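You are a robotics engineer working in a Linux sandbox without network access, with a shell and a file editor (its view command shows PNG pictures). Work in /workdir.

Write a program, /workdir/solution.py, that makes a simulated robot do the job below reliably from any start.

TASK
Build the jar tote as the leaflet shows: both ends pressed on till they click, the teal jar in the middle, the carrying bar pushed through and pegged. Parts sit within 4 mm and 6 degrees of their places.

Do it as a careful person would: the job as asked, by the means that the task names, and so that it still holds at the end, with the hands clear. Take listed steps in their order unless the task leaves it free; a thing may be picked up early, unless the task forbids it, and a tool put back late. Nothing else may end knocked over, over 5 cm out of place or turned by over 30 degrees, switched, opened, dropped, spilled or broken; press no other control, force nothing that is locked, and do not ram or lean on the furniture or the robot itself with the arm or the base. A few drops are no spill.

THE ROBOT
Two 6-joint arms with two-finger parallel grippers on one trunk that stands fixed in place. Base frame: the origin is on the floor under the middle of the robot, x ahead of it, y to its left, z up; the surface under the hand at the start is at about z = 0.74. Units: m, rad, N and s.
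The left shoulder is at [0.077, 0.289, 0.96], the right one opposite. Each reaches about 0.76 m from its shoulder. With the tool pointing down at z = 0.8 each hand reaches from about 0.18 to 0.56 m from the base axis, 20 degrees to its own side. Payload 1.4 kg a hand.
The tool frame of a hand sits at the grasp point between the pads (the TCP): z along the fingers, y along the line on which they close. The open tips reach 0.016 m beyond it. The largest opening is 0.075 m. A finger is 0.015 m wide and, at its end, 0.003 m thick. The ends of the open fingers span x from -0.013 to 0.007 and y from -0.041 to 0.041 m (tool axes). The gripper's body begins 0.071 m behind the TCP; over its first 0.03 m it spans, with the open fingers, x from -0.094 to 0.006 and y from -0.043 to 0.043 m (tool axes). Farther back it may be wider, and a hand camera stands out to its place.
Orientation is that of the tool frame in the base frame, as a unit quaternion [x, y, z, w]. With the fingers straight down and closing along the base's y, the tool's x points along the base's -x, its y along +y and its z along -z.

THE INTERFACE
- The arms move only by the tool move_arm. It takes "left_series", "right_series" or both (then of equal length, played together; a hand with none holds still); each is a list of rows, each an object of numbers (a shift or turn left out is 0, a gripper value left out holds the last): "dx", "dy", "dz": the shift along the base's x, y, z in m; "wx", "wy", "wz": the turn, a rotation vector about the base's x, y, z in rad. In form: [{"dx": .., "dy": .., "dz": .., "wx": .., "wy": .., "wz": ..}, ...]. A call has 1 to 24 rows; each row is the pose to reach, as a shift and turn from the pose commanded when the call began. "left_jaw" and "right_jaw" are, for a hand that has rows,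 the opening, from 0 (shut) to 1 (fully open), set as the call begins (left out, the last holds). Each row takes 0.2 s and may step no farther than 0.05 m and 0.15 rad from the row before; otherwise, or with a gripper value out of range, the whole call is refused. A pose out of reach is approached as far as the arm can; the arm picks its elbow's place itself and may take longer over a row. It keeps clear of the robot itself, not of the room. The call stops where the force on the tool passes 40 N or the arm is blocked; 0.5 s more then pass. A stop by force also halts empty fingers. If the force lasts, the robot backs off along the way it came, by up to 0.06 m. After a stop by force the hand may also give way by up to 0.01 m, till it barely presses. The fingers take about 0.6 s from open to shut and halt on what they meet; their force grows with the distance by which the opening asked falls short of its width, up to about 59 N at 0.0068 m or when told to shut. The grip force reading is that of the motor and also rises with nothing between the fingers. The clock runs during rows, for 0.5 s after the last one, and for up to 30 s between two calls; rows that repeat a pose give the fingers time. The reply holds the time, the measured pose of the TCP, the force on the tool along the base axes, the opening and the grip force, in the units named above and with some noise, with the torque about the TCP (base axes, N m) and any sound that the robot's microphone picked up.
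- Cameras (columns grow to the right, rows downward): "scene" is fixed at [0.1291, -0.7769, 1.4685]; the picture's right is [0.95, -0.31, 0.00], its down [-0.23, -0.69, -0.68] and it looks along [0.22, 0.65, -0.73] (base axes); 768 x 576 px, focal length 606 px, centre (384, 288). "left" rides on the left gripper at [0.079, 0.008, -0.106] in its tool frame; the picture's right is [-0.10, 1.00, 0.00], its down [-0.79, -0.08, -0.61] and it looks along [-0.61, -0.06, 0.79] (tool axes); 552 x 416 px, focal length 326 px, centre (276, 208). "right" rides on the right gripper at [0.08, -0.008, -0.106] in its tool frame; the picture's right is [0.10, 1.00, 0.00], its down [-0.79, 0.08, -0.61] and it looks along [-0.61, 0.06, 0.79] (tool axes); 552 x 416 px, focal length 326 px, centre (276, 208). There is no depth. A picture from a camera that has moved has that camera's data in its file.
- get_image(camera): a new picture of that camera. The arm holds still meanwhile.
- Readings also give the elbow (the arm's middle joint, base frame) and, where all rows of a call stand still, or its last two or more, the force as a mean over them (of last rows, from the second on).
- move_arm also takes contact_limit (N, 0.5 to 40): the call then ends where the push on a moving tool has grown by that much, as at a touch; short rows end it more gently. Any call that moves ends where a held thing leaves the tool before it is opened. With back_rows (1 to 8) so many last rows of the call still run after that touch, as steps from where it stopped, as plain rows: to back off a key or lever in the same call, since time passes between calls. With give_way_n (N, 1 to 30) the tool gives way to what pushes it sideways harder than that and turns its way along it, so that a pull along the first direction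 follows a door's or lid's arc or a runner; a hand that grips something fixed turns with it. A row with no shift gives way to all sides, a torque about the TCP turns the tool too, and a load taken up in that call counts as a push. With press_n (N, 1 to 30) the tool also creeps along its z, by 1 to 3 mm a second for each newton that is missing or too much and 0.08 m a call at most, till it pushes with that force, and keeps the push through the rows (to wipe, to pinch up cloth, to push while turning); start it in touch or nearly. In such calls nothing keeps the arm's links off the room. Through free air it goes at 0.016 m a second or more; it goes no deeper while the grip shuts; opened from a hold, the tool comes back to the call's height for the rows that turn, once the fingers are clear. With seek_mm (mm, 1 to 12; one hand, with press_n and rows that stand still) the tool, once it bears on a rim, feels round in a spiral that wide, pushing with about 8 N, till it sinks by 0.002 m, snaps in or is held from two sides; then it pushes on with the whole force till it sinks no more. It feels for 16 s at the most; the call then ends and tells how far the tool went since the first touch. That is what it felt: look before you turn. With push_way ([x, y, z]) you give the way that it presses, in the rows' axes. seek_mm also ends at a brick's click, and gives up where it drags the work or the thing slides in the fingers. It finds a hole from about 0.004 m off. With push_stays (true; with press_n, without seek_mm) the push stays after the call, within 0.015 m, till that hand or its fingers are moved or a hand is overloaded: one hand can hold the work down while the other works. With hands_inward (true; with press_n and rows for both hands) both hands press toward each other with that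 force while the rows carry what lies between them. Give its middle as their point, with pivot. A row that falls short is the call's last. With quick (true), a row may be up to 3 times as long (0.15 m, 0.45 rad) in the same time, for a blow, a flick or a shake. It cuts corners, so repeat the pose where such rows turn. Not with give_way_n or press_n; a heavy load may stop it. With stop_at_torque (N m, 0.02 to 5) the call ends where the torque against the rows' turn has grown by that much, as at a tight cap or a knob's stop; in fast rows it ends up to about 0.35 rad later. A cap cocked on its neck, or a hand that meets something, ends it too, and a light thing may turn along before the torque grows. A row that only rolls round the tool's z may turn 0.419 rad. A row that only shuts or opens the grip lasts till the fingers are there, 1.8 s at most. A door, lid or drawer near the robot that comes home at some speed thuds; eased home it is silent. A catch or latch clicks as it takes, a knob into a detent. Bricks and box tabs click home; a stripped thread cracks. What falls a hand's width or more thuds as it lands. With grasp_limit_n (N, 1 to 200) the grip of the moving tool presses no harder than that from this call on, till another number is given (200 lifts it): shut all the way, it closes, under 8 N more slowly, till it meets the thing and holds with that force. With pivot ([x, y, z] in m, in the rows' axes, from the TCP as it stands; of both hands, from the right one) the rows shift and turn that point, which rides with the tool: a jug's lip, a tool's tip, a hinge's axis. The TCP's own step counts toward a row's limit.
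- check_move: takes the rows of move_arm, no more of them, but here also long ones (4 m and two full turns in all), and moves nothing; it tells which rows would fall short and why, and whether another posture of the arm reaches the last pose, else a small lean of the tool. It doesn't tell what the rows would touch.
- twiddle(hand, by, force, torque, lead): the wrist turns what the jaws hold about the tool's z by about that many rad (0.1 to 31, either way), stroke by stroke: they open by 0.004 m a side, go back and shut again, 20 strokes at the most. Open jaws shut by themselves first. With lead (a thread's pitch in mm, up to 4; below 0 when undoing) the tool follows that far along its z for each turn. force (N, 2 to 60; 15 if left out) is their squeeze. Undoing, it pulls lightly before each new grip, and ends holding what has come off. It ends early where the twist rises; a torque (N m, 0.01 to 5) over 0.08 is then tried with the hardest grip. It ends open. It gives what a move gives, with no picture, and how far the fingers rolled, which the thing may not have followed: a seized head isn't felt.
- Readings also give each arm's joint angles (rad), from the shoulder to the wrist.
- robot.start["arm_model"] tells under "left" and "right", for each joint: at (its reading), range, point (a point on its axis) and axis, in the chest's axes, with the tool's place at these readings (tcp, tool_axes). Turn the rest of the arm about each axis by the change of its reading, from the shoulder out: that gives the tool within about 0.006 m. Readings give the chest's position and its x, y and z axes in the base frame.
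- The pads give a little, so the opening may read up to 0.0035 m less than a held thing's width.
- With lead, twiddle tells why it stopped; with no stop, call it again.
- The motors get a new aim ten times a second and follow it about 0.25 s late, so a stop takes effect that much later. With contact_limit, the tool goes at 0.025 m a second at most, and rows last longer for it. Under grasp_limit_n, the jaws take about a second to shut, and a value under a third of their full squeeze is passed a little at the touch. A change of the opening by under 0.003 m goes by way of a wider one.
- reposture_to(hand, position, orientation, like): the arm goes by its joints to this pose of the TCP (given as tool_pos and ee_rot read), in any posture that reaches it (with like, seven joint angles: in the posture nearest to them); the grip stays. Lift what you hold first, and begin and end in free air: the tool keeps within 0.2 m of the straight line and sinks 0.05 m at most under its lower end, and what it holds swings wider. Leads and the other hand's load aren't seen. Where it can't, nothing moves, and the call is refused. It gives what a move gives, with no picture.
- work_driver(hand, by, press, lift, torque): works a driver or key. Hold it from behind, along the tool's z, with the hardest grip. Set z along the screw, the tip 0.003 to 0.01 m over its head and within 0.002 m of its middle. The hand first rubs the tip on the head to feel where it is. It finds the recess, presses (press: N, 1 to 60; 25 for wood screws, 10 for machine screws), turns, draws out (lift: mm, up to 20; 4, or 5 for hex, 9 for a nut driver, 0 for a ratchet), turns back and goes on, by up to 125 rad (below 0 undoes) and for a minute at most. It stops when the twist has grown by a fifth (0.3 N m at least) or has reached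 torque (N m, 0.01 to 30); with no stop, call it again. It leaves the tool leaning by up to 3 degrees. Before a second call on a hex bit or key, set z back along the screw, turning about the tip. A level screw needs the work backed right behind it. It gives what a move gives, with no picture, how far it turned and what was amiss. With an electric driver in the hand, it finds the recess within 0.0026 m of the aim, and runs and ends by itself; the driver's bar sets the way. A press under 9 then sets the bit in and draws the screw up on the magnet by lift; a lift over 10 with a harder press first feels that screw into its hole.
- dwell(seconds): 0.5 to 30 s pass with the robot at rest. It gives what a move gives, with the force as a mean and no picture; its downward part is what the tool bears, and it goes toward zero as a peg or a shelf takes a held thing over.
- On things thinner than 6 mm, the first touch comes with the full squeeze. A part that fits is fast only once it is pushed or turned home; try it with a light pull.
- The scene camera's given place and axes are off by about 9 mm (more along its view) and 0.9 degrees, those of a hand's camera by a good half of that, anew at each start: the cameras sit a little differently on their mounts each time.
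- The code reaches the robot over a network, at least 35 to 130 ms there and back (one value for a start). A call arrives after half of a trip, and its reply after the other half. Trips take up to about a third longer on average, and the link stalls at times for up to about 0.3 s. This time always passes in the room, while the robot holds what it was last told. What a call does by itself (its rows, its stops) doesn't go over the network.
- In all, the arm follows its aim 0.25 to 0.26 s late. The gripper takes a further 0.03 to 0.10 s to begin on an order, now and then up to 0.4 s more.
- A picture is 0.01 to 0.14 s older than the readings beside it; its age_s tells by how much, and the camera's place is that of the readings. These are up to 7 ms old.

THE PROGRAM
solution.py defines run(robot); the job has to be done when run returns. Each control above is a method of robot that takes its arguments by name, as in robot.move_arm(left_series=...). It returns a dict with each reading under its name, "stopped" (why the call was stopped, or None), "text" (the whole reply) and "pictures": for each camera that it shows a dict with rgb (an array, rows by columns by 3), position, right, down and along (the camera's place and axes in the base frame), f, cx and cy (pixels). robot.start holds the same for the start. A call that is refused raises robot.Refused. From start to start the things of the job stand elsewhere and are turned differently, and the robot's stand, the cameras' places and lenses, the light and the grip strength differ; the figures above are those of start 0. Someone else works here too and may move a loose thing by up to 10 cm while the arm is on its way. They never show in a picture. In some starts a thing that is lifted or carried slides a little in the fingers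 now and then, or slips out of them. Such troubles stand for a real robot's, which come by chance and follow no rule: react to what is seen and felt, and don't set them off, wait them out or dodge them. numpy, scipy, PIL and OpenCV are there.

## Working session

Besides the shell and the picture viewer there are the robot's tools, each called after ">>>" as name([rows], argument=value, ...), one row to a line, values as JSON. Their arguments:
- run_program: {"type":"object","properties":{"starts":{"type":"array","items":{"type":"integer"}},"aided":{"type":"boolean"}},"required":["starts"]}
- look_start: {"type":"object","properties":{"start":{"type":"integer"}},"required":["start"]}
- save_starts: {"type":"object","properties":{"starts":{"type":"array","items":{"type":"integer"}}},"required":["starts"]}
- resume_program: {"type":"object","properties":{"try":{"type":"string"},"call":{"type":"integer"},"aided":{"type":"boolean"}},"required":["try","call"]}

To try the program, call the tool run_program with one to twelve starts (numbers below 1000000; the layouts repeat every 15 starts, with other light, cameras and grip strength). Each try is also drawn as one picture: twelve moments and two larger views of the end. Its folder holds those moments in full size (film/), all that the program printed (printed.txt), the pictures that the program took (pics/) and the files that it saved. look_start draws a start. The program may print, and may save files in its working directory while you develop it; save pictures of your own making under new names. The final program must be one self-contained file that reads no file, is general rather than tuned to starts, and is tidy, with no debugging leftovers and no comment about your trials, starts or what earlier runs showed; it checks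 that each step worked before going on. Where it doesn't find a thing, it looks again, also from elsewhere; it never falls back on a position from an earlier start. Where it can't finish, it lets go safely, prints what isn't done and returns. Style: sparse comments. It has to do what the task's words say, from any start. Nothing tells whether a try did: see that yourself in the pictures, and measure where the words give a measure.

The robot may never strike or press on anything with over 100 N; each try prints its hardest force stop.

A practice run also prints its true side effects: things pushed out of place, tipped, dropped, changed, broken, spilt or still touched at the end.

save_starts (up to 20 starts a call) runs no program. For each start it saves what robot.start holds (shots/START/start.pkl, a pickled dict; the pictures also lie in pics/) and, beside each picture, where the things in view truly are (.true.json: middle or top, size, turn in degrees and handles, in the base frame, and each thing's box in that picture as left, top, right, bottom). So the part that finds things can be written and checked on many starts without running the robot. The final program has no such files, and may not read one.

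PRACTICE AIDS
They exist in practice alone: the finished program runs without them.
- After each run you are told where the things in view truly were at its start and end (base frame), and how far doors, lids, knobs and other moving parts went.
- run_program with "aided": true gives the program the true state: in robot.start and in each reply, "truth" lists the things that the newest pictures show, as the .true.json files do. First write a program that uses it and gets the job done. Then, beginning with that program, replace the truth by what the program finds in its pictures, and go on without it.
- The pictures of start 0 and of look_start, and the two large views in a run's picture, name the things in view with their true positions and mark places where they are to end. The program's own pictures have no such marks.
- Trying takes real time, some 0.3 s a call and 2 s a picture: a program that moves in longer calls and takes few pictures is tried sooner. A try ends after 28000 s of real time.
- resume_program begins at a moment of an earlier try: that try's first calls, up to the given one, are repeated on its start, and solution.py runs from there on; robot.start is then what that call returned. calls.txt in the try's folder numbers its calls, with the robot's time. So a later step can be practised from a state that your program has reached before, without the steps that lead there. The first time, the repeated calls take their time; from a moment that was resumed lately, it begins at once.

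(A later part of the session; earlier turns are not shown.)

```bash
cd /workdir; cat src/c_shapes.py
```

```text
# ---------------------------------------------------------------- shapes, drawn in millimetres

GREEN, DARK, LIGHT, WHITE, GREY, TEAL, BLACK, OTHER = range(8)


def circle(radius, z, x=0.0, y=0.0, sides=24):
    a = np.arange(sides) * 2 * np.pi / sides
    return np.c_[x + radius * np.cos(a), y + radius * np.sin(a), np.full(sides, z)]


def oblong(x0, x1, y0, y1, z):
    return [(x0, y0, z), (x1, y0, z), (x1, y1, z), (x0, y1, z)]


def mirrored(half):
    return half + [(-y, z) for y, z in half[::-1]]


class Shape:
    """Edges to match in pictures, and convex lumps that hide things and stand in the way."""

    def __init__(self):
        self.edges, self.lumps = [], []

    def loft(self, rings, paint, solid=True):
        """A skin over rings that run anticlockwise round its axis; clockwise ones make a hole."""
        rings = np.array(rings, float) * MM
        ahead = np.roll(rings, -1, 1)
        sides = unit(np.cross((ahead - rings)[:-1] + (ahead - rings)[1:], np.diff(rings, axis=0)))
        cap = np.broadcast_to(unit(rings[-1].mean(0) - rings[0].mean(0)), rings[:1].shape)
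        faces = np.concatenate([-cap, sides, cap])
        for a, b, left, right in ((rings, ahead, faces[:-1], faces[1:]),
                                  (rings[:-1], rings[1:], np.roll(sides, 1, 1), sides)):
            for row in np.concatenate([a, b, left, right], -1).reshape(-1, 12):
                self.edges.append(np.r_[row, paint])
        if solid:
            step = 2 if rings.shape[1] > 12 else 1
            self.lumps += [(np.r_[a[::step], b[::step]], paint) for a, b in zip(rings, rings[1:])]
        return self

    def box(self, x0, x1, y0, y1, z0, z1, paint):
        return self.loft([oblong(x0, x1, y0, y1, z) for z in (z0, z1)], paint)

    def lathe(self, profile, paint, x=0.0, y=0.0, sides=24):
        return self.loft([circle(r, z, x, y, sides) for r, z in profile], paint)

    def bore(self, radius, z0, z1, paint, x=0.0, y=0.0):
        return self.loft([circle(radius, z, x, y)[::-1] for z in (z0, z1)], paint, solid=False)

    def plate(self, outline, half, paint, solid=True):
        return self.loft([[(x, y, z) for y, z in outline] for x in (-half, half)], paint, solid)

    def join(self, other, shift):
        self.edges += [row + np.r_[shift, shift, np.zeros(7)] for row in other.edges]
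        self.lumps += [(points + shift, paint) for points, paint in other.lumps]
        return self

    def done(self, spacing=0.005):
        edges = np.array(self.edges)
        pieces = np.ceil(norm(edges[:, 3:6] - edges[:, :3]) / 0.012).astype(int)
        self.group = np.repeat(np.arange(len(edges)), pieces)
        edges = edges[self.group]
        self.step = (edges[:, 3:6] - edges[:, :3]) / pieces[self.group, None]
        self.start = edges[:, :3] + self.step * np.concatenate([np.arange(n) for n in pieces])[:, None]
        self.left, self.right, self.paint = edges[:, 6:9], edges[:, 9:12], edges[:, 12].astype(int)
        self.sharp = (self.left * self.right).sum(1) < 0.6
        hulls = [ConvexHull(points) for points, _ in self.lumps]
        planes = [np.unique(np.round(hull.equations, 6), axis=0) for hull in hulls]
        most = max(map(len, planes))
        self.planes = np.array([np.r_[p, np.repeat(p[:1], most - len(p), 0)] for p in planes])
        self.corners = np.unique(np.concatenate([points for points, _ in self.lumps]), axis=0)
        self.low, self.high = self.corners.min(0), self.corners.max(0)
        self.middle, self.radius = (self.low + self.high) / 2, norm(self.high - self.low) / 2
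        self.bounds = np.c_[np.r_[np.eye(3), -np.eye(3)], np.r_[-self.high, self.low]][None]
        self.sprinkle(hulls, spacing)
        return self

    def sprinkle(self, hulls, spacing):
        rng, dots = np.random.default_rng(0), []
        for hull, (_, paint) in zip(hulls, self.lumps):
            corners = hull.points[hull.simplices]
            area = norm(np.cross(corners[:, 1] - corners[:, 0], corners[:, 2] - corners[:, 0]))
            face = rng.choice(len(area), int(hull.area / spacing ** 2) + 1, p=area / area.sum())
            points = np.einsum("nc,ncd->nd", rng.dirichlet([1, 1, 1], len(face)), corners[face])
            dots.append(np.c_[points, hull.equations[face, :3], np.full(len(face), paint)])
        dots = rng.permutation(np.concatenate(dots))
        dots = dots[self.distance(dots[:, :3] + 0.2 * MM * dots[:, 3:6]) > 0]
        self.dots, self.normals, self.dot_paint = dots[:, :3], dots[:, 3:6], dots[:, 6].astype(int)
        cloud = np.r_[self.corners, self.dots]
        self.tree, self.spacing = KDTree(cloud), spacing
        chosen, apart = [], norm(cloud - self.middle)
        for _ in range(48):
            chosen.append(cloud[apart.argmax()])
            apart = np.minimum(apart, norm(cloud - chosen[-1]))
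        self.probes = np.array(chosen)

    def distance(self, points):
        planes = self.planes.reshape(-1, 4)
        return (points @ planes[:, :3].T + planes[:, 3]).reshape(-1, *self.planes.shape[:2]).max(2).min(1)

    def apart(self, points):
        """The distance, truer off edges and corners than the planes alone give it."""
        planes = self.distance(points)
        rounded = np.sqrt(np.maximum(self.tree.query(points)[0] ** 2 - 2 * self.spacing ** 2, 0))
        return np.where(planes > 0, np.maximum(planes, rounded), planes)

    def hides(self, eye, points, grow):
        hidden = np.ones(len(points), bool)
        for planes in (self.bounds, self.planes):
            outside = planes[..., :3] @ eye + planes[..., 3] - grow
            rate = ((points[hidden] - eye) @ planes.reshape(-1, 4)[:, :3].T).reshape(-1, *outside.shape) + 1e-12
            t = -outside / rate
            hidden[hidden] = (np.where(rate < 0, t, 0).max(2) < np.where(rate > 0, t, 1).min(2)).any(1)
            if not hidden.any():
                break
        return hidden


G = dict(f_x=130, f_y=55, f_t=12, i_x=101, i_y=33, i_z=18, w_r=26.4, w_x=68, p_x=115, p_y=20, p_r=2.7, p_z=21,
         e_w=39.5, e_sz=68, e_hw=22, e_nz=125, e_cz=163, e_cw=14, e_h=8.9, e_hz=146.3, e_pi=46.7, e_pz=72, e_pc=2, e_pcz=3, e_s0=14, e_t=8,
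         s_x=106, s_t=3, s_y=6, b_x=133.5, b_r=3.3, j_l=21.2, j_lz=49, j_sz=41, j_n=19.5, j_nz=47.5, j_b=3.5, j_bz=3.5,
         g_r=2.7, g_z=22, g_z2=27.5, g_z3=34, g_z4=40, g_w=5, g_c=2.7, g_cz=2.7, g_t=1, g_tz=2, st_a=35, st_g=8.8, st_w=12, st_b=7.5, pb_y=27, pb_r=3.8)


SEATS = {"end": np.array([(-35, 0, 7.5), (35, 0, 7.5)]) * MM, "peg": np.array([(0, -27, 6), (0, 27, 6)]) * MM}


def make_shapes(G=G):
    g = type("g", (), G)
    floor = Shape().box(-g.f_x, g.f_x, -g.f_y, g.f_y, 0, g.f_t, DARK).box(-g.i_x, g.i_x, -g.i_y, g.i_y, g.f_t, g.i_z, LIGHT)
    for x in (-g.w_x, 0, g.w_x):
        floor.bore(g.w_r, g.f_t, g.i_z, LIGHT, x)
    for x, y in itertools.product((-g.p_x, g.p_x), (-g.p_y, g.p_y)):
        floor.lathe([(g.p_r, g.f_t), (g.p_r, g.p_z), (1, 23)], LIGHT, x, y, 12)

    post = [(55, 0), (55, g.e_pz), (g.e_pi + g.e_pc, g.e_pz), (g.e_pi, g.e_pz - g.e_pcz), (g.e_pi, g.e_s0)]
    body, head = [(g.e_w, g.e_s0), (g.e_w, g.e_sz), (g.e_hw, g.e_nz)], [(g.e_hw, g.e_cz), (g.e_cw, 171)]
    under, over = g.e_hz - g.e_h, g.e_hz + g.e_h
    end = Shape().plate(mirrored(post + body + head), g.e_t, WHITE, solid=False)
    end.plate(mirrored([(-g.e_h, under), (-g.e_h, over)]), g.e_t, WHITE, solid=False)
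    cheek = [(g.e_h, under), (g.e_hw, under), (g.e_hw, over), (g.e_h, over)]
    for outline in (mirrored([(55, 0), (55, g.e_s0)]), mirrored(body), mirrored([(g.e_hw, g.e_nz), (g.e_hw, under)]),
                    mirrored([(g.e_hw, over)] + head), post, cheek, np.multiply(post, (-1, 1)), np.multiply(cheek, (-1, 1))):
        end.lumps += Shape().plate(outline, g.e_t, WHITE).lumps

    slat = Shape().box(-g.s_x, g.s_x, -g.s_y, g.s_y, 0, 28, GREY)
    slat.box(-127, -g.s_x, -g.s_t, g.s_t, 0, 28, LIGHT).box(g.s_x, 127, -g.s_t, g.s_t, 0, 28, LIGHT)
    bar = Shape().box(-147, 147, -8, 8, -8, 8, DARK).bore(g.b_r, -8, 8, DARK, -g.b_x).bore(g.b_r, -8, 8, DARK, g.b_x)
    peg = Shape().lathe([(g.g_r - g.g_t, 0), (g.g_r, g.g_tz), (g.g_r, g.g_z)], DARK, sides=16)
    peg.lathe([(7, g.g_z), (7, g.g_z2), (g.g_w, g.g_z3), (7, g.g_z4), (7, 53 - g.g_cz), (7 - g.g_c, 53)], DARK, sides=16)
    stand = Shape().box(-65, 65, -65, 65, 0, g.st_b, LIGHT)
    for x in (-g.st_a - g.st_g - g.st_w, -g.st_a + g.st_g, g.st_a - g.st_g - g.st_w, g.st_a + g.st_g):
        stand.box(x, x + g.st_w, -65, 65, g.st_b, 36, LIGHT)
    block = Shape().box(-22.5, 22.5, -50, 50, 0, 28, LIGHT)
    block.bore(g.pb_r, 6, 28, LIGHT, y=-g.pb_y).bore(g.pb_r, 6, 28, LIGHT, y=g.pb_y)
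    shapes = dict(floor=floor, end=end, slat=slat, bar=bar, peg=peg, stand=stand, block=block)
    shapes["full stand"] = Shape().join(stand, np.zeros(3)).join(end, SEATS["end"][0]).join(end, SEATS["end"][1])
    for kind, paint in (("jar", WHITE), ("teal jar", TEAL)):
        shapes[kind] = Shape().lathe([(25 - g.j_b, 0), (25, g.j_bz), (25, g.j_sz), (g.j_n, g.j_nz)], paint, sides=32)
        shapes[kind].lathe([(g.j_l, g.j_lz), (g.j_l, 60)], GREY, sides=32)
    return {kind: shape.done(0.002 if kind == "peg" else 0.005) for kind, shape in shapes.items()}


SHAPES = make_shapes()

# A finger's cross sections: back and front in the tool's x, inner and outer face, height along the tool's z.
FINGER = np.array([(-66, 7.4, 3.5, 22.8, -48), (-27.9, 7.2, 0.7, 7.5, -10.8), (-5.5, 7.1, 0.1, 2.8, 16)])
PALM = Shape().box(-95, 7, -64, 64, -92, -48, BLACK).done(0.03)


def fingers(opening):
    """Both fingers at an opening in millimetres."""
    half, shape = opening / 2, Shape()
    shape.loft([oblong(x0, x1, half + y0, half + y1, z) for x0, x1, y0, y1, z in FINGER], BLACK)
    shape.loft([oblong(x0, x1, -half - y1, -half - y0, z) for x0, x1, y0, y1, z in FINGER], BLACK)
    return shape.done(0.008)


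@functools.lru_cache(maxsize=64)
def hand_balls(opening):
    """Balls, as centre and radius in the tool's frame, that fill a hand; the fingers' come last."""
    half = opening / 2
    balls = [(85, 0, -118, 22)] + [(x, 0, -126, 11) for x in (55, 35, 15, -5)]
    balls += [(-44, 0, z, 31) for z in (-105, -135, -165)] + [(-80, 0, -100, 19)]
    balls += [(x, y, -72, 19) for x in (-78, -44, -10) for y in (-32, 0, 32)]
    balls += [(x, y, -55, 11) for x in np.linspace(-86, -2, 5) for y in (-half - 17, half + 17)]
    for z, count in ((13.5, 2), (5, 3), (-4, 3), (-14, 3), (-26, 3), (-40, 3)):
        back, front, inner, outer = (np.interp(z, FINGER[:, 4], column) for column in FINGER.T[:4])
        radius = max(2.5, (outer - inner) / 2)
        for x, side in itertools.product(np.linspace(back + radius, front - radius, count), (-1, 1)):
            balls.append((x, side * (half + outer - radius), z, radius))
    return np.array(balls) * MM


FINGER_BALLS = 34
```

```bash
cd /workdir; cat src/d_view.py
```

```text
# ---------------------------------------------------------------- pictures

# Log colours are mixed into a magenta-green tone, a blue-orange tone and a brightness.
TONES = np.array([[1, -1.75, 0.75], [-0.75, -0.25, 1], [0, 1, 0]], np.float32)
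# Each paint's tones against the table's, then how far they stray.
PAINTS = np.array([(0, 0, -0.1, 0.07, 0.09, 1.6), (0.37, -0.35, -0.6, 0.11, 0.22, 1.0),
                   (0.2, -0.43, -0.1, 0.09, 0.22, 1.1), (0.22, -0.03, 0.4, 0.12, 0.2, 0.9),
                   (0.24, 0, -0.1, 0.1, 0.17, 0.9), (-0.35, 0.45, -0.4, 0.2, 0.25, 1.2),
                   (0.26, 0.08, -0.9, 0.1, 0.17, 0.8)], np.float32)


def likeness(tones, paint):
    miss = ((tones - PAINTS[paint, :3]) / PAINTS[paint, 3:]) ** 2
    return 1 / (1 + (miss[..., 0] + miss[..., 1] + miss[..., 2]) ** 3)


def camera_pose(picture):
    axes = np.c_[picture["right"], picture["down"], picture["along"]]
    return pose(picture["position"], Rotation.from_matrix(axes).as_matrix())


class Lens:
    """Sees shapes, given in the camera's frame, past the solids and balls that stand in the way."""

    def __init__(self, picture):
        self.f = picture["f"]
        self.centre = np.array([picture["cx"], picture["cy"]]) - 0.5
        self.size = np.array(picture["rgb"].shape[1::-1])

    def project(self, X):
        return X[..., :2] * (self.f / np.maximum(X[..., 2:], 1e-3)) + self.centre

    def rays(self, u):
        return np.c_[(u - self.centre) / self.f, np.ones(len(u))]

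    def frames(self, X, border=4):
        u = self.project(X)
        return (X[..., 2] > 0.03) & (u > border).all(-1) & (u < self.size - 1 - border).all(-1)

    def sees(self, X, blockers):
        solids, balls = blockers
        seen = self.frames(X)
        for shape, T, grow in solids:
            if seen.any():
                back = inv(T)
                seen[seen] = ~shape.hides(back[:3, 3], carry(back, X[seen]), grow)
        if len(balls) and seen.any():
            depth = norm(X[seen])[:, None]
            along = np.clip(X[seen] / depth @ balls[:, :3].T, 0, depth)
            closest = along ** 2 - 2 * along * (X[seen] / depth @ balls[:, :3].T) + norm(balls[:, :3]) ** 2
            seen[seen] = (closest > balls[:, 3] ** 2).all(1)
        return seen

    def outline(self, shape, T, blockers, spacing=3.0):
        """Points along the visible edges, with the way that leads outward in the picture."""
        sight = inv(T)[:3, 3] - shape.start
        left, right = (sight * shape.left).sum(1) > 0, (sight * shape.right).sum(1) > 0
        a, d = carry(T, shape.start), shape.step @ T[:3, :3].T
        shown = ((left != right) | (shape.sharp & left)) & self.frames(a + d / 2, -30)
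        length = np.minimum(norm(self.project(a + d) - self.project(a)), 80) * shown
        count = np.diff(np.floor(np.cumsum(np.r_[0, length]) / spacing)).astype(int)
        edge = np.repeat(np.arange(len(count)), count)
        share = (np.arange(len(edge)) - np.repeat(np.cumsum(count) - count, count) + 0.5) / count[edge]
        points = shape.start[edge] + share[:, None] * shape.step[edge]
        seen = self.sees(carry(T, points), (blockers[0] + [(shape, T, -0.3 * MM)], blockers[1]))
        edge, points = edge[seen], points[seen]
        across = np.cross(a[edge], d[edge])
        outward = (shape.left[edge] + shape.right[edge]) @ T[:3, :3].T
        normal = unit(across[:, :2]) * np.where((across * outward).sum(1) < 0, -1, 1)[:, None]
        return Outline(points, normal, shape.paint[edge], (left != right)[edge], shape.group[edge])

    def whole(self, shape, T):
        """How many rim points a shape would have with nothing in the way and no frame."""
        sight = inv(T)[:3, 3] - shape.start
        rim = ((sight * shape.left).sum(1) > 0) != ((sight * shape.right).sum(1) > 0)
        rim[rim] = ~shape.hides(inv(T)[:3, 3], (shape.start + shape.step / 2)[rim], -0.3 * MM)
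        ends = self.project(carry(T, np.array([shape.start, shape.start + shape.step])[:, rim]))
        return norm(ends[1] - ends[0]).sum() / 3 + 1

    def slopes(self, outline, T):
        """How far each point moves along its normal, in pixels, for a twist of the shape."""
        X = carry(T, outline.points)
        way = np.c_[outline.normal, -(outline.normal * X[:, :2]).sum(1) / X[:, 2]] * self.f / X[:, 2:]
        return np.c_[way, np.cross(X, way)]

    def trust(self, outline, T):
        """One over each point's variance; the points of one edge share part of their error."""
        shared = np.hypot(0.15, 0.08 * MM * self.f / carry(T, outline.points)[:, 2])
        crowd = np.bincount(outline.group)[outline.group]
        return np.where(outline.rim, 1, 0.4) / (0.4 ** 2 + crowd * shared ** 2)


Outline = namedtuple("Outline", "points normal paint rim group")
Sighting = namedtuple("Sighting", "pose information pull support colour count", defaults=(0, 0, 0, 0, 0))


class View(Lens):
    def __init__(self, picture, table):
        super().__init__(picture)
        self.rgb = cv2.GaussianBlur(picture["rgb"].astype(np.float32), (0, 0), 0.6)
        self.tones = cv2.transform(cv2.log(self.rgb + 8), TONES)
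        sample = self.tones[::4, ::4].reshape(-1, 3)
        for reach in (0.13, 0.06):
            green = (abs(sample[:, :2] - table[:2]) < (reach, 2 * reach)).all(1)
            if green.mean() > 0.04:
                table = np.median(sample[green], 0)
        self.table = table
        self.tones -= table
        self.covered = np.zeros(self.size[::-1], np.uint8)
        self.maps = {}

    def sample(self, image, u):
        flat_u = u.reshape(len(u), -1, 2).astype(np.float32)
        found = cv2.remap(image, flat_u, None, cv2.INTER_LINEAR, borderMode=cv2.BORDER_REPLICATE)
        return found.reshape(u.shape[:-1] + image.shape[2:])

    def silhouette(self, solids, balls=np.zeros((0, 4))):
        mask = np.zeros(self.size[::-1], np.uint8)
        for shape, T, _ in solids:
            for points, _ in shape.lumps:
                X = carry(T, points)
                if X[:, 2].min() > 0.015:
                    cv2.fillConvexPoly(mask, cv2.convexHull(self.project(X).astype(np.int32)), 1)
        for ball in balls[balls[:, 2] > 1.2 * balls[:, 3]]:
            radius = self.f * ball[3] * norm(ball[:3]) / ball[2] ** 2
            cv2.circle(mask, tuple(int(c) for c in self.project(ball[:3])), int(radius), 1, -1)
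        return cv2.dilate(mask, np.ones((5, 5)))

    def paint_map(self, paint, blur):
        """Half-size map of a paint; what the robot covers, and the frame, count as undecided."""
        if (paint, blur) not in self.maps:
            if blur:
                found = cv2.GaussianBlur(self.paint_map(paint, 0), (0, 0), blur / 2)
            else:
                found = np.where(self.covered[::2, ::2], np.float32(0.3), likeness(self.tones[::2, ::2], paint))
            found[[0, -1]] = found[:, [0, -1]] = 0.3
            self.maps[paint, blur] = found
        return self.maps[paint, blur]

    def painted(self, u, paints, blur):
        """How well each pixel place shows the paint of its column."""
        shown = np.zeros(u.shape[:2], np.float32)
        for paint in np.unique(paints):
            shown[:, paints == paint] = self.sample(self.paint_map(paint, blur), u[:, paints == paint] / 2)
        return shown

    def faces(self, shape, T, blockers, most=250):
        X = carry(T, shape.dots)
        front = np.nonzero((shape.normals @ T[:3, :3].T * X).sum(1) < -0.2 * norm(X))[0]
        front = front[self.frames(X[front])][:most]
        return front[self.sees(X[front], (blockers[0] + [(shape, T, -0.3 * MM)], blockers[1]))]

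    def search(self, shape, T, spread, blockers, rng):
        """The pose within the spread that best fills the shape with its paints and no more."""
        root = np.linalg.cholesky(spread + 1e-12 * np.eye(6))
        mean, scatter, first = np.zeros(6), 1.5 * np.eye(6), T
        for blur, tries in ((8, 600), (8, 250), (4, 200), (4, 200), (2, 150), (2, 150), (1, 150)):
            if blur != 1 and tries != 250:
                outline, faces = self.outline(shape, T, blockers, 5), self.faces(shape, T, blockers, 60)
                rim = rng.permutation(np.nonzero(outline.rim)[0])[:90]
                if len(rim) < 6 or len(faces) < 3:
                    return T
                X = carry(first, np.r_[outline.points[rim], shape.dots[faces]])
                normal, paints = outline.normal[rim], outline.paint[rim]
            draws = mean + rng.standard_normal((tries, 6)) @ np.linalg.cholesky(scatter).T
            v, w = np.hsplit(draws @ root.T, 2)
            u = self.project(X @ Rotation.from_rotvec(w).as_matrix().transpose(0, 2, 1)
                             + (v + np.cross(w, v) / 2)[:, None])
            edge, off = u[:, :len(rim)], (1 + 0.6 * blur) * normal
            score = (self.painted(u[:, len(rim):], shape.dot_paint[faces], blur).mean(1) - 0.002 * (draws ** 2).sum(1)
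                     + (self.painted(edge - off, paints, blur) - 1.5 * self.painted(edge + off, paints, blur)).mean(1))
            best = draws[np.argsort(-score)[:16]]
            mean, scatter = best[:6].mean(0), 1.3 * np.cov(best.T) + 0.15 * scatter
            T = screw(root @ mean) @ first
        return T

    def edges(self, u, outline, reach):
        """The three likeliest edges along each point's normal: their offsets and weights."""
        offsets = np.arange(-reach - 2, reach + 2.1, 0.5)
        line = u[:, None] + offsets[:, None] * outline.normal[:, None]
        aside = outline.normal[:, None, ::-1] * (1, -1)
        profile = sum(self.sample(self.rgb, line + k * aside) for k in (-1, 0, 1)) / 3
        slope = norm(profile[:, 5:-3] - profile[:, 3:-5])
        contrast = slope / (profile[:, 4:-4].mean(2) + 40)
        alike = likeness(self.sample(self.tones, line), outline.paint[:, None])
        inner, outer = alike[:, :-8], alike[:, 8:]
        fitting = np.where(outline.rim[:, None], inner * (1 - 0.5 * outer), inner * outer)
        weight = np.clip((contrast - 0.015) / 0.06, 0, 1) * (0.25 + 0.75 * fitting)
        before, peak, after = slope[:, :-2], slope[:, 1:-1], slope[:, 2:]
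        weight = weight[:, 1:-1] * (peak > before) * (peak >= after)
        exact = offsets[5:-5] + 0.25 * (before - after) / np.minimum(before - 2 * peak + after, -1e-6)
        best = np.argsort(-weight, 1)[:, :3]
        return np.take_along_axis(exact, best, 1), np.take_along_axis(weight, best, 1)

    def align(self, shape, T, expected, spread, blockers):
        """Lays the shape's edges on the picture's, starting from T."""
        for reach, widths in ((5, (2.5, 2, 1.5, 1.2, 1)), (2.5, (0.9, 0.7, 0.7, 0.6))):
            outline = self.outline(shape, T, blockers)
            if outline.rim.sum() < 8:
                return Sighting(T)
            u, trust = self.project(carry(T, outline.points)), self.trust(outline, T)
            offsets, weights = self.edges(u, outline, reach)
            for width in widths:
                misses = offsets - ((self.project(carry(T, outline.points)) - u) * outline.normal).sum(1)[:, None]
                odds = weights * np.exp(-0.5 * (misses / width) ** 2)
                share = odds / (odds.sum(1, keepdims=True) + 0.12)
                slopes = self.slopes(outline, T)
                information = slopes.T * (trust * share.sum(1)) @ slopes
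                pull = slopes.T @ (trust * (share * misses).sum(1))
                step = np.linalg.solve(np.eye(6) + spread @ information, spread @ pull - unscrew(T @ inv(expected)))
                T = screw(step) @ T
        faces = self.faces(shape, T, blockers)
        colour = 0.5
        if len(faces) > 5:
            paints = shape.dot_paint[faces]
            alike = likeness(self.sample(self.tones, self.project(carry(T, shape.dots[faces]))), paints)
            counts = np.bincount(paints)
            colour = np.exp(np.average(np.log((np.bincount(paints, alike) + 0.5) / (counts + 1)), weights=counts ** 0.5))
        support = share.sum(1)[outline.rim].mean() / 0.85
        return Sighting(T, information, pull - information @ step, support, colour, outline.rim.sum())

    def find(self, shape, expected, spread, blockers, rng, within=None):
        """The best fit within the spread; within says that it is known to so many pixels."""
        outline = self.outline(shape, expected, blockers, 8)
        if outline.rim.sum() < 4:
            return Sighting(expected)
        slopes = self.slopes(outline, expected)
        squares = slopes.T @ slopes / len(slopes)
        scope = spread if within is None else np.linalg.solve(np.eye(6) + spread @ squares / within ** 2, spread)
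        found = self.align(shape, expected, expected, spread, blockers)
        if np.trace(squares @ scope) > 2 ** 2:
            start = self.search(shape, expected, (scope + scope.T) / 2, blockers, rng)
            other = self.align(shape, start, expected, spread, blockers)
            if other.support + other.colour > found.support + found.colour and other.count > 0.5 * found.count:
                found = other
        return found

    def guesses(self, shape, rest, eye, seeds, rng):
        """Places on the table, best first, where a shape lying at rest would show as the seed pixels do."""
        dots, normals = carry(rest, shape.dots[:60]), shape.normals[:60] @ rest[:3, :3].T
        up = normals[:, 2] > -0.5
        dots, normals, paints = dots[up], normals[up], shape.dot_paint[:60][up]
        corners = carry(rest, shape.corners)
        low, high = corners.min(0), corners.max(0)
        shares = np.linspace(low, high, 6)
        halo = np.array([(x, y, 0, -1) for x, y in itertools.product(shares[:, 0], low[1:2])]
                        + [(x, high[1], 0, 1) for x in shares[:, 0]]
                        + [(x, y, way, 0) for x, way in ((low[0], -1), (high[0], 1)) for y in shares[1::3, 1]])
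        outward = halo[:, 2:] @ (1, 1j)
        halo = halo[:, :2] @ (1, 1j) + 0.006 * outward
        back, overhead = inv(eye), eye[0, 3] + 1j * eye[1, 3]

        def pixels(xy, z):
            return self.project(carry(back, np.dstack([xy.real, xy.imag, np.broadcast_to(TABLE + z, xy.shape)])))

        def rate(at, yaw, blur):
            turn = np.exp(1j * yaw)[:, None]
            xy, ring = at[:, None] + turn * (dots[:, :2] @ (1, 1j)), at[:, None] + turn * halo
            facing = (((overhead - xy) * (turn * (normals[:, :2] @ (1, 1j))).conj()).real
                      + (eye[2, 3] - TABLE - dots[:, 2]) * normals[:, 2]) > 0.15 * abs(overhead - xy)
            behind = ((ring - overhead) * (turn * outward).conj()).real > 0
            inside = (self.painted(pixels(xy, dots[:, 2]), paints, blur) * facing).sum(1) / (facing.sum(1) + 0.1)
            return inside * (0.4 + self.painted(pixels(ring, min(high[2], 0.06) * behind), np.full(len(halo), GREEN), blur).mean(1))

        main = np.bincount(paints[dots[:, 2] < 0.045]).argmax()
        odds = (self.paint_map(main, 2) ** 2 * seeds[::2, ::2]).ravel().astype(float)
        if odds.sum() < 4:
            return []
        count = 3000 if shape.radius > 0.05 else 1000
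        rows, columns = np.divmod(rng.choice(len(odds), count, p=odds / odds.sum()), seeds[::2, ::2].shape[1])
        rays = self.rays(2.0 * np.c_[columns, rows]) @ eye[:3, :3].T
        dot, yaw = dots[rng.choice(np.nonzero(paints == main)[0], count)], rng.uniform(-np.pi, np.pi, count)
        at = (overhead + rays[:, :2] @ (1, 1j) * (TABLE + dot[:, 2] - eye[2, 3]) / rays[:, 2]
              - np.exp(1j * yaw) * (dot[:, :2] @ (1, 1j)))
        for blur, step in ((4, 0.1), (4, 0.06), (2, 0.04), (2, 0.02), (2, 0)):
            score, best = rate(at, yaw, blur), []
            while len(best) < 10 and score.max() > 0.12:
                best.append(score.argmax())
                score[abs(at - at[best[-1]]) + 0.3 * shape.radius * abs(wrap(yaw - yaw[best[-1]], np.pi)) < 0.025] = 0
            if not best or not step:
                return [flat(at[i].real, at[i].imag, TABLE, yaw[i]) @ rest for i in best]
            jolt = rng.normal(size=(3, 50, len(best))) * step * (np.arange(50) > 0)[:, None]
            sizes = high - low + 0.04
            at = (at[best] + np.exp(1j * yaw[best]) * (jolt[0] * sizes[0] + 1j * jolt[1] * sizes[1])).ravel()
            yaw = (yaw[best] + jolt[2] * 0.08 / shape.radius).ravel()
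```

```bash
cd /workdir; cat src/e_arm.py
```

```text
# ---------------------------------------------------------------- what is believed, and how surely

def doubt(shift, turn):
    """Six standard deviations from millimetres and degrees."""
    return np.r_[np.broadcast_to(shift, 3) * MM, np.broadcast_to(turn, 3) * DEG]


class Belief:
    """One Kalman filter over the errors of both arms, their cameras and all things."""

    def __init__(self):
        self.P = np.zeros((0, 0))
        self.members = []

    def join(self, member, sigma):
        member.slot = np.arange(len(sigma)) + len(self.P)
        self.P = np.pad(self.P, (0, len(sigma)))
        self.members.append(member)
        self.loosen(member.slot, sigma)

    def leave(self, member):
        self.members.remove(member)
        self.P = np.delete(np.delete(self.P, member.slot, 0), member.slot, 1)
        for each in self.members:
            each.slot = each.slot - len(member.slot) * (each.slot > member.slot[0])

    def loosen(self, slot, sigma, keep=1.0):
        self.P[slot] *= keep
        self.P[:, slot] *= keep
        root = np.diag(sigma) if np.ndim(sigma) == 1 else sigma
        self.P[np.ix_(slot, slot)] += root @ root.T

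    def sway(self, member):
        """How the errors twist a member about the base origin."""
        H = np.zeros((6, len(self.P)))
        while member is not None:
            H[:, member.slot] += member.sway()
            member = member.parent
        return H

    def between(self, member, other):
        """How the errors twist a member as the other one has it."""
        return adjoint(inv(other.pose())) @ (self.sway(member) - self.sway(other))

    def spread(self, member, other):
        H = self.between(member, other)
        return H @ self.P @ H.T

    def learn(self, member, other, seen, information, pull=0):
        """Takes in that the member lies at the pose seen from the other, or off it as pull says."""
        total = np.zeros(len(self.P))
        for _ in range(3):
            H = self.between(member, other)
            miss = unscrew(seen @ inv(member.pose()) @ other.pose())
            gain = self.P @ H.T @ np.linalg.inv(np.eye(6) + information @ H @ self.P @ H.T)
            step = gain @ (information @ (miss + H @ total) + pull) - total
            total += step
            for each in self.members:
                each.correct(step[each.slot])
            if abs(step).max() < 0.004:
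                break
        self.P -= gain @ information @ H @ self.P
        self.P = (self.P + self.P.T) / 2

    def attach(self, thing, parent):
        twist, T = self.sway(thing) - self.sway(parent), thing.pose()
        thing.parent, thing.place = parent, T if parent is None else inv(parent.pose()) @ T
        self.restate(thing.slot, np.linalg.solve(thing.sway(), twist))

    def restate(self, slot, rows):
        change = np.eye(len(self.P))
        change[slot] = rows
        self.P = change @ self.P @ change.T


class Thing:
    """A body whose place is given in its parent: the table (None), a hand or another thing."""

    def __init__(self, kind, shape, place, parent=None):
        self.kind, self.shape, self.place, self.parent = kind, shape, place, parent
        self.hits = self.misses = 0
        self.site = None

    def pose(self):
        return self.place if self.parent is None else self.parent.pose() @ self.place

    def middle(self):
        return carry(self.pose(), self.shape.middle)

    def sway(self):
        frame = pose(carry(self.place, self.shape.middle))
        return adjoint(frame if self.parent is None else self.parent.pose() @ frame)

    def correct(self, step):
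        if step.any():
            self.place = shifted(turned(self.place, step[3:], carry(self.place, self.shape.middle)), step[:3])


class Camera:
    def __init__(self, name, picture, arm=None):
        self.name, self.parent, self.lens = name, arm, Lens(picture)
        self.given = self.place = camera_pose(picture) if arm is None else inv(arm.chain.first) @ camera_pose(picture)
        self.table = np.array([-0.25, -0.23, 4.86], np.float32)

    def pose(self):
        return self.place if self.parent is None else self.parent.pose() @ self.place

    def sway(self):
        return adjoint(self.pose())

    def correct(self, step):
        self.place = self.place @ screw(step)


# ---------------------------------------------------------------- the arms

ROW = ("dx", "dy", "dz", "wx", "wy", "wz")
WIDEST = 0.075
STIFFNESS = np.array([80, 80, 80, 10, 10, 10])
TRAIL = np.array([5.5, 13.5, 9.5, 8, 8, 7]) * 0.001
PLAY = 0.003
FINEST = 0.0008
ARM_BALLS = 16
STRAY = 0.002


class Arm:
    """Moves in true joint angles, which differ from the readings by errors that the belief learns."""

    def __init__(self, robot, hand, belief):
        self.robot, self.hand, self.belief = robot, hand, belief
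        self.chain = Chain(robot.start, hand)
        self.parent = self.held = None
        self.reply, self.heard = robot.start, ""
        self.opening = robot.start[hand + "_grip_width"]
        self.read = self.aim = self.chain.solve(self.chain.first)
        self.side = np.zeros(6)
        self.rest = np.array([0 if hand == "left" else -0.8, -0.35, 0.45, -0.5, 0, 0])
        # Rows: joint offsets, sag under weight, play in the gears, the unexplained rest, base and tool offsets.
        self.errors = np.zeros((6, 6))
        self.errors[0] = np.array([0, 0.4, -0.3, 0, 0, 0]) * DEG
        self.errors[1] = np.array([0, 0.06, 0.03, 0.3, 0.5, 0]) * DEG
        self.errors[2] = np.array([-2.5, 0, 0, -0.5, -1, -1]) * 0.001
        self.errors[4, 4], self.now = -DEG, None
        self.errors[4, [0, 2]] = gap(self.pose(), self.chain.first)[[0, 2]] + MM
        belief.join(self, np.r_[np.array([0.4, 0.5, 0.5, 2.2, 1.3, 2.2, 0, 0.08, 0.12, 0.3, 0.5, 0.3]) * DEG,
                                np.array([1, 0.5, 0.5, 1.5, 1.5, 2]) * 0.001, np.full(6, STRAY),
                                doubt((2, 2.5, 1.5), (0.2, 0.4, 0.3)), doubt((0.7, 0.3, 1.5), 0.2)])
        # The readings are zeroed so that the tool starts near its read place, whatever the joints' offsets.
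        drift = (adjoint(pose(-self.chain.first[:3, 3])) @ belief.sway(self))[[0, 2]]
        drift[:, self.slot[24:27]] *= -1
        belief.restate(self.slot[[24, 26]], -drift)
        self.camera = Camera(hand, robot.start["pictures"][hand], self)
        belief.join(self.camera, doubt((4, 5, 6), 0.4))
        # For each joint, how far the command lies off the reading: on average, and more while it moves.
        self.trail = np.c_[np.zeros(6), TRAIL]
        self.trail_doubt = np.tile(np.diag([0.01, 0.002]) ** 2, (6, 1, 1))
        self.correct(np.zeros(36))

    def correct(self, step):
        self.errors = self.errors + step.reshape(6, 6)
        self.now = None

    def factors(self, read, side):
        return np.stack(np.broadcast_arrays(1, self.chain.weight(read), side, 1), -2)

    def state(self):
        if self.now is None:
            factors = self.factors(self.read, self.side)
            q = self.read + (factors * self.errors[:4]).sum(0)
            self.now = q, self.tool(q), factors
        return self.now

    def joints(self):
        return self.state()[0]

    def pose(self):
        return self.state()[1]

    def base(self):
        foot = pose(self.chain.points[0])
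        return foot @ screw(self.errors[4]) @ inv(foot)

    def tool(self, q):
        return self.base() @ self.chain.tool(q) @ screw(self.errors[5])

    def solve(self, T):
        return self.chain.solve(inv(self.base()) @ T @ screw(-self.errors[5]))

    def room(self, q):
        """How far, in rad, the joints stay from their limits and the elbow from straight."""
        read = q - self.errors[0]
        fore = self.chain.points[3] - self.chain.points[2]
        bend = q[..., 2] + np.arctan2(fore[0], fore[2])
        room = np.minimum(np.minimum(read - self.chain.low, self.chain.high - read).min(-1), (bend - 0.2) / 2)
        return np.nan_to_num(np.minimum(room, 1.4 - abs(q[..., 4])), nan=-1)

    def sway(self):
        q, T, factors = self.state()
        twists = adjoint(self.base()) @ self.chain.twists(q)
        return np.hstack([twists * row for row in factors] + [adjoint(pose(self.chain.points[0])), adjoint(T)])

    def balls(self, q, opening):
        """Balls that fill the arm and then the hand, at each of the joint angles q."""
        frames, p = self.base() @ self.chain.links(q), self.chain.points
        hand = hand_balls(round(opening / MM))
        parts = [(frames[:, 1], np.linspace(p[1], p[2], 6), 0.052),
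                 (frames[:, 2], np.linspace(p[2] + 0.055 * EZ, p[3], 6), 0.038),
                 (frames[:, 3], p[4] + np.array([(0.05, 0, 0.01), (0.07, 0, 0.01), (0, 0, 0), (0, 0, 0.045)]), 0.037),
                 (frames[:, 5] @ self.chain.home @ screw(self.errors[5]), hand[:, :3], hand[:, 3])]
        found = []
        for T, centres, radius in parts:
            centres = centres @ T[:, :3, :3].transpose(0, 2, 1) + T[:, None, :3, 3]
            found.append(np.dstack([centres, np.broadcast_to(radius, centres.shape[:2])]))
        return np.concatenate(found, 1)

    def note(self, T):
        read = self.chain.solve(T)
        if np.isnan(read).any():
            return
        change = read - self.read
        keep = np.exp(-norm(change) / 0.5)
        self.belief.loosen(self.slot[18:24], np.full(6, STRAY * np.sqrt(1 - keep ** 2)), keep)
        self.errors[3] *= keep
        self.side = np.clip(self.side + change / PLAY, -1, 1)
        self.read, self.now = read, None

    def send(self, rows, jaw=None, **options):
        options[self.hand + "_series"] = [dict(zip(ROW, map(float, row))) for row in rows]
        if jaw is not None:
            options[self.hand + "_jaw"] = float(np.clip(jaw / WIDEST, 0, 1))
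        self.reply = self.robot.move_arm(**options)
        self.opening = self.reply[self.hand + "_grip_width"]
        self.heard += str(self.reply.get("heard") or "")
        self.note(pose(self.reply[self.hand + "_tool_pos"],
                       Rotation.from_quat(self.reply[self.hand + "_ee_rot"]).as_matrix()))

    def grip(self, opening, **options):
        self.send(np.zeros((5, 6)), opening, **options)

    def drive(self, path, push=None, free=True, jaw=None):
        """Follows true joint angles, one set a row, leading each joint by what its friction takes.

        push holds for each row a force and torque, about the base origin, that the tool is to exert.
        """
        steps = np.diff(path, axis=0, prepend=self.joints()[None])
        ways = np.array(list(itertools.accumulate(steps / FINEST, lambda a, b: np.clip(a + b, -1, 1),
                                                  initial=np.zeros(6)))[1:])
        sides = np.where(abs(ways) > 0.9, ways, self.side)
        goals = path - (self.factors(path - self.errors[0], sides) * self.errors[:4]).sum(-2)
        aims = goals + self.trail[:, 0] + self.trail[:, 1] * ways
        if push is not None:
            aims += np.einsum("nij,ni->nj", self.chain.twists(path), push) / STIFFNESS
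        travel = norm(steps).sum()
        for first in range(0, len(aims), 20):
            chunk, origin = aims[first:first + 20], self.chain.tool(self.aim)
            self.send([gap(origin, T) for T in self.chain.tool(chunk)], jaw)
            self.aim = chunk[-1]
            if self.reply["stopped"]:
                self.aim = self.read
                self.trail_doubt[:, 0, 0] += 0.01 ** 2
                return False
            self.side = np.where(abs(ways[first + len(chunk) - 1]) > 0.9, sides[first + len(chunk) - 1], self.side)
        self.trail_doubt[:, 0, 0] += 0.001 ** 2 + (0.006 * travel) ** 2
        if free:
            terms = np.c_[np.ones(6), ways[-1]] * (abs(ways[-1]) > 0.9)[:, None]
            miss = goals[-1] - self.read
            self.trail_doubt[:, 0, 0] += np.maximum(miss ** 2 - 0.005 ** 2, 0) / 3
            lever = np.einsum("jab,jb->ja", self.trail_doubt, terms)
            gain = lever / ((lever * terms).sum(1, keepdims=True) + 0.003 ** 2)
            self.trail += gain * miss[:, None]
            self.trail_doubt -= gain[:, :, None] * lever[:, None]
        return True

    def line(self, start, goal, pace=0.03, last=0.002):
        """Joint angles along a straight joint move, eased at both ends; pace is in metres a row."""
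        step = gap(self.tool(start), self.tool(goal))
        length = max(norm(step[:3]), 0.3 * norm(step[3:]), 0.35 * abs(goal - start).max(), 1e-6)
        marks, stride = [length], last
        while marks[-1] > stride:
            marks.append(marks[-1] - stride)
            stride = min(1.7 * stride, pace, max(marks[-1] / 2, min(0.012, pace)))
        return start + np.outer(marks[::-1], goal - start) / length

    def straight(self, start, goal, pace=0.01, last=0.001):
        """Joint angles along a straight move of the tool."""
        first, second = self.solve(start), self.solve(goal)
        shares = (self.line(first, second, pace, last) - first) @ (second - first) / max(norm(second - first) ** 2, 1e-18)
        return self.solve(np.array([stepped(start, share * gap(start, goal)) for share in shares]))
```

```bash
cd /workdir; cat src/f_world.py
```

```text
# ---------------------------------------------------------------- the room: looking and moving in it

STOCK = {"floor": 1, "stand": 1, "end": 2, "slat": 4, "bar": 1, "block": 1, "teal jar": 1, "jar": 2, "peg": 2}
FAR = 0.04
PLATFORM = Shape().box(-200, 150, -450, 450, 0, 122, BLACK).done(0.1)
LEAFLET = Shape().loft([[(0, y, 0), (200, y, 275), (300, y, 0)] for y in (-330, 330)], WHITE).done(0.1)
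WALL = Shape().box(-500, 1000, 0, 300, 0, 900, WHITE).done(0.3)
CLEAR_SIGHT = unit((-0.32, 0, 1))


class Trouble(Exception):
    pass


def sound(found):
    return found.count >= 10 and found.support > 0.5 and found.support + found.colour > 1.0


class World:
    def __init__(self, robot):
        self.robot, self.belief, self.rng = robot, Belief(), np.random.default_rng(1)
        self.arms = [Arm(robot, hand, self.belief) for hand in HANDS]
        self.scene = Camera("scene", robot.start["pictures"]["scene"])
        self.belief.join(self.scene, doubt((7, 7, 12), 0.8))
        self.things = []
        self.wall, self.leaflet = 0.44, (0.6, -0.07)

    def other(self, arm):
        return self.arms[arm is self.arms[0]]

    def add(self, kind, place, sigma):
        thing = Thing(kind, SHAPES[kind], place)
        self.belief.join(thing, sigma)
        self.things.append(thing)
        return thing

    def forget(self, thing):
        self.things.remove(thing)
        self.belief.leave(thing)

    def all(self, kind):
        return [thing for thing in self.things if thing.kind == kind]

    def robot_parts(self, camera, eye, q=None):
        """The solids and balls of the robot as a camera at the pose eye has them."""
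        solids, balls, back = [], [], inv(eye)
        for arm in self.arms:
            own = arm is camera.parent
            tool = inv(camera.place) if own else back @ arm.pose()
            solids += [(fingers(round(arm.opening / MM)), tool, MM), (PALM, tool, 2 * MM)]
            if not own:
                balls.append(arm.balls(arm.joints()[None], arm.opening)[0, :ARM_BALLS + 9])
        balls = np.concatenate(balls)
        return solids, np.c_[carry(back, balls[:, :3]), balls[:, 3]]

    def blockers(self, thing, eye, parts):
        """What may hide a thing from a camera at the pose eye."""
        back = inv(eye)
        solids = parts[0] + [(other.shape, back @ other.pose(), 0.7 * MM) for other in self.things if other is not thing]
        centres = np.array([carry(T, shape.middle) for shape, T, _ in solids + [(thing.shape, back @ thing.pose(), 0)]])
        radii = np.array([shape.radius for shape, _, _ in solids] + [thing.shape.radius + 0.02])
        cones = np.arcsin(np.minimum(radii / norm(centres), 1)) + np.pi * (radii > norm(centres))
        apart = np.arccos(np.clip(unit(centres) @ unit(centres[-1]), -1, 1))
        near = (apart < cones + cones[-1]) & (norm(centres) - radii < norm(centres[-1]) + radii[-1])
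        return [solid for solid, keep in zip(solids, near) if keep], parts[1]

    def picture(self, camera):
        picture = self.robot.get_image(camera=camera.name)["pictures"][camera.name]
        if camera.parent is not None:
            camera.parent.note(camera_pose(picture) @ inv(camera.given))
        view = View(picture, camera.table)
        camera.table = view.table
        view.covered = view.silhouette(*self.robot_parts(camera, camera.pose()))
        return view

    def slack(self, thing):
        """How far a thing may have gone unnoticed, along its parent's axes; one column a way."""
        if thing.parent is None:
            ways = np.diag(doubt((8, 8, 0), (0, 0, 6)))
        else:
            ways = np.diag(doubt((5, 0.3, 5), (0.5, 6, 0.5)) if thing.parent in self.arms else doubt(2, 2))
        lengthwise = {"slat": 0.015, "bar": 0.025}.get(thing.kind, 0) * (thing.site is None)
        return np.c_[ways, np.r_[lengthwise * thing.place[:3, 0], 0, 0, 0]]

    def vagueness(self, thing, camera, point=None):
        """How unsure it is, across the line of sight, where a camera has a point that goes with a thing."""
        X = carry(inv(camera.pose()), thing.middle() if point is None else point)
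        across = skew(unit(X)) @ np.c_[np.eye(3), -skew(X)]
        return np.sqrt(np.trace(across @ self.belief.spread(thing, camera) @ across.T))

    def sight(self, view, camera, thing, keen=False):
        """Looks for one thing where it is expected. None if it is out of sight, else whether it is there."""
        eye = camera.pose()
        expected = inv(eye) @ thing.pose()
        if view.frames(carry(expected, thing.shape.probes)).sum() < 4:
            return None
        blockers = self.blockers(thing, eye, self.robot_parts(camera, eye))
        spread = self.belief.spread(thing, camera)
        if self.vagueness(thing, camera) > 0.008:
            if STOCK[thing.kind] > 1 and self.vagueness(self.all("floor")[0], camera, thing.middle()) > 0.008:
                return None
            found = max((view.find(thing.shape, expected, spread, blockers, self.rng) for _ in range(3)),
                        key=lambda found: found.support * (found.count > 20))
            if found.support < 0.7 or found.count < 0.4 * view.whole(thing.shape, found.pose):
                return None if found.count < 0.6 * view.whole(thing.shape, found.pose) else False
        else:
            found = view.find(thing.shape, expected, spread, blockers, self.rng)
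        if found.count < 14:
            return None
        if keen or not sound(found):
            slack = adjoint(inv(eye)) @ thing.sway() @ self.slack(thing)
            wide = view.find(thing.shape, expected, spread + slack @ slack.T, blockers, self.rng)
            if sound(wide) and (wide.support - found.support) * min(wide.count, found.count) > 5 \
                    and wide.count > 0.6 * found.count:
                self.belief.loosen(thing.slot, self.slack(thing))
                found = wide
        if not sound(found):
            return False
        self.belief.loosen(thing.slot, self.slack(thing)[:, :6] / 120)
        self.accept(thing, camera, found)
        return True

    def accept(self, thing, camera, found):
        """Learns from a sighting, allowing for the shape itself being a little unsure."""
        frame = adjoint(found.pose @ pose(thing.shape.middle))
        sigma = 0.12 * MM * np.r_[np.ones(3), np.ones(3) / thing.shape.radius]
        share = np.linalg.inv(np.eye(6) + found.information @ (frame * sigma ** 2) @ frame.T)
        self.belief.learn(thing, camera, found.pose, share @ found.information, share @ found.pull)

    def check(self, view, camera, things, focus=()):
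        """Corrects the belief by a picture, largest things first; returns those that it confirms."""
        seen = []
        for thing in sorted(things, key=lambda thing: -len(thing.shape.dots)):
            there = self.sight(view, camera, thing, thing in focus)
            if there:
                thing.hits, thing.misses = thing.hits + 1, 0
                seen.append(thing)
            elif there is not None:
                thing.misses += 1
        return seen

    def look(self, camera, *focus):
        near = [thing for thing in self.things if any(
            norm(thing.middle() - other.middle()) < 0.1 + thing.shape.radius for other in focus)]
        return self.check(self.picture(camera), camera, near, focus)

    def see_fingers(self, arm, view):
        """The fingers in their own camera's picture tell how it sits on the hand."""
        shape = fingers(round(arm.opening / MM))
        spread = self.belief.spread(arm, arm.camera)
        found = view.find(shape, inv(arm.camera.place), spread, ([], np.zeros((0, 4))), self.rng)
        if found.support > 0.6:
            self.belief.learn(arm, arm.camera, found.pose, found.information / 2, found.pull / 2)

    def aimed(self, arm, eye, target, roll=0.0):
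        """The tool pose that puts a hand's camera at eye, with the target clear of the fingers."""
        sight = unit(np.subtract(target, eye))
        side = unit(np.cross(EZ, sight) + 0.3 * np.cross(EZ, unit(target - arm.chain.points[0])))
        side = rot(sight * roll) @ unit(side - sight * (side @ sight))
        R = np.c_[np.cross(side, sight), side, sight] @ np.array([np.cross(EY, CLEAR_SIGHT), EY, CLEAR_SIGHT])
        return pose(eye - R @ arm.camera.place[:3, 3], R)

    def clearance(self, arm, q, opening, skip=(), load=None, lofty=False, moved=None):
        """The least distance from an arm and its load to all else, for each row of joint angles."""
        balls = arm.balls(q, opening)
        balls[:, :ARM_BALLS, 3] += 0.008
        if load is not None:
            tools = arm.tool(q) @ load.place
            probes = load.shape.probes @ tools[:, :3, :3].transpose(0, 2, 1) + tools[:, None, :3, 3]
            own = norm(probes[:, :, None] - balls[:, None, :12, :3]) - balls[:, None, :12, 3]
            balls = np.concatenate([balls, np.dstack([probes, np.zeros(probes.shape[:2])])], 1)
        points, radius = balls[..., :3].reshape(-1, 3), balls[..., 3].ravel()
        height = points[:, 2] - radius - TABLE
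        room = np.minimum(0.28 * height if lofty else height + 0.003, FAR)
        if load is not None:
            room.reshape(len(q), -1)[:, -1] = np.minimum(own.min((1, 2)) + 0.01, room.reshape(len(q), -1)[:, -1])
        solids = [(thing.shape, (moved or {}).get(thing, thing.pose())) for thing in self.things
                  if thing not in skip and thing.parent is not arm]
        solids += [(PLATFORM, pose(TABLE * EZ)), (WALL, pose((0, self.wall, TABLE))),
                   (LEAFLET, pose((*self.leaflet, TABLE)))]
        for shape, T in solids:
            corners = carry(T, shape.corners)
            near = np.nonzero(height + TABLE < corners[:, 2].max() + FAR)[0]
            local = carry(inv(T), points[near])
            box = norm(np.maximum(np.maximum(shape.low - local, local - shape.high), 0))
            close = box - radius[near] < room[near]
            if close.any():
                near, box = near[close], box[close]
                apart = shape.apart(local[close])
                room[near] = np.minimum(room[near], np.where(box > 0, np.maximum(apart, box), apart) - radius[near])
        other = self.other(arm)
        theirs = other.balls((moved or {}).get(other, other.joints())[None], other.opening)[0]
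        for group in np.split(theirs, [6, 12, ARM_BALLS + 5]):
            centre = group[:, :3].mean(0)
            near = np.nonzero(norm(points - centre) - radius < (norm(group[:, :3] - centre) + group[:, 3]).max() + FAR)[0]
            apart = (cdist(points[near], group[:, :3]) - group[:, 3]).min(1)
            room[near] = np.minimum(room[near], apart - radius[near] - 0.012)
        return room.reshape(len(q), -1).min(1)

    def stations(self, arm, ends):
        """Joint angles to travel by: raised and drawn-back copies of the ends, and poses all over the table."""
        base, poses = arm.chain.points[0], []
        for T in arm.tool(ends):
            inward = unit((base - T[:3, 3]) * (1, 1, 0))
            poses += [shifted(T, up * EZ + back * inward) for up in (0.04, 0.08, 0.13, 0.2) for back in (0, 0.04, 0.1)]
            poses += [shifted(T, -back * T[:3, 2]) for back in (0.04, 0.1)]
            poses += [stepped(T, self.rng.normal(size=6) * doubt(40, 12) + np.r_[0.07 * EZ, 0, 0, 0]) for _ in range(12)]
        for _ in range(90):
            turn, out, high, lean, spin = self.rng.uniform((-1.3, 0.2, 0.93, 0, -2), (1.3, 0.45, 1.15, 1.1, 2))
            R = rot(EZ * turn) @ rot(-EY * lean) @ rot(EZ * spin) @ arm.chain.home[:3, :3]
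            poses.append(pose((base[0] + out * np.cos(turn), base[1] + out * np.sin(turn), high), R))
        q = arm.solve(np.array(poses))
        q = np.r_[q, ends[0] + np.array([[1, 0, 0, 0, 0, 0], [0, 0, 0, 0, 0, 1], [1, 0, 0, 0, 0, 1]]) * (ends[1] - ends[0])]
        return q[arm.room(q) > 0.04]

    def route(self, arm, goal, opening):
        """Joint angles to pass on the way to the goal; the margin asked for grows away from both ends."""
        ends = np.array([arm.joints(), goal])
        scale = np.array([0.4, 0.4, 0.35, 0.22, 0.2, 0.15])

        def spare(q):
            return self.clearance(arm, q, opening, load=arm.held, lofty=True)

        def clear(q, margin):
            allowed = (least + 5 * margin * cdist(q * scale, ends * scale)).min(1)
            return spare(q) >= np.minimum(margin, allowed)

        def passable(a, b, margin):
            count = int(norm((b - a) * scale) / 0.012) + 2
            return clear(np.linspace(a, b, count + 1)[1:-1], margin).all()

        least = np.minimum(spare(ends), 0.02) - 0.0025
        if passable(*ends, 0.025):
            return ends
        for margin in (0.025, 0.016, 0.016, 0.009, 0.009):
            nodes = self.stations(arm, ends)
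            nodes = np.r_[ends, nodes[clear(nodes, margin)]]
            cost, known = cdist(nodes * scale, nodes * scale) + 0.06, set()
            for _ in range(120):
                before = dijkstra(cost, indices=1, return_predecessors=True)[1]
                if before[0] < 0:
                    break
                way = [0]
                while way[-1] != 1:
                    way.append(before[way[-1]])
                for a, b in zip(way, way[1:]):
                    if (a, b) not in known and not passable(nodes[a], nodes[b], margin):
                        cost[a, b] = cost[b, a] = 0
                        break
                    known.add((a, b))
                else:
                    return nodes[way]
        return None

    def go(self, arm, goal, jaw=None):
        """Takes an arm through free air to the joint angles; the other one makes way if it must."""
        opening = arm.opening if jaw is None else jaw
        way = self.route(arm, goal, opening)
        if way is None and abs(self.other(arm).joints() - self.other(arm).rest).max() > 0.1:
            self.park(self.other(arm))
            way = self.route(arm, goal, opening)
        if way is None:
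            raise Trouble(f"no way for the {arm.hand} arm")
        legs = [arm.line(a, b, last=0.008) for a, b in zip(way[:-2], way[1:-1])] + [arm.line(*way[-2:])]
        if not arm.drive(np.concatenate(legs), jaw=jaw):
            raise Trouble(f"the {arm.hand} arm was stopped: {arm.reply['stopped']}")

    def park(self, arm):
        if abs(arm.joints() - arm.rest).max() > 0.1:
            if self.route(arm, arm.rest, arm.opening) is None:
                raise Trouble(f"the {arm.hand} arm is hemmed in")
            self.go(arm, arm.rest)
```

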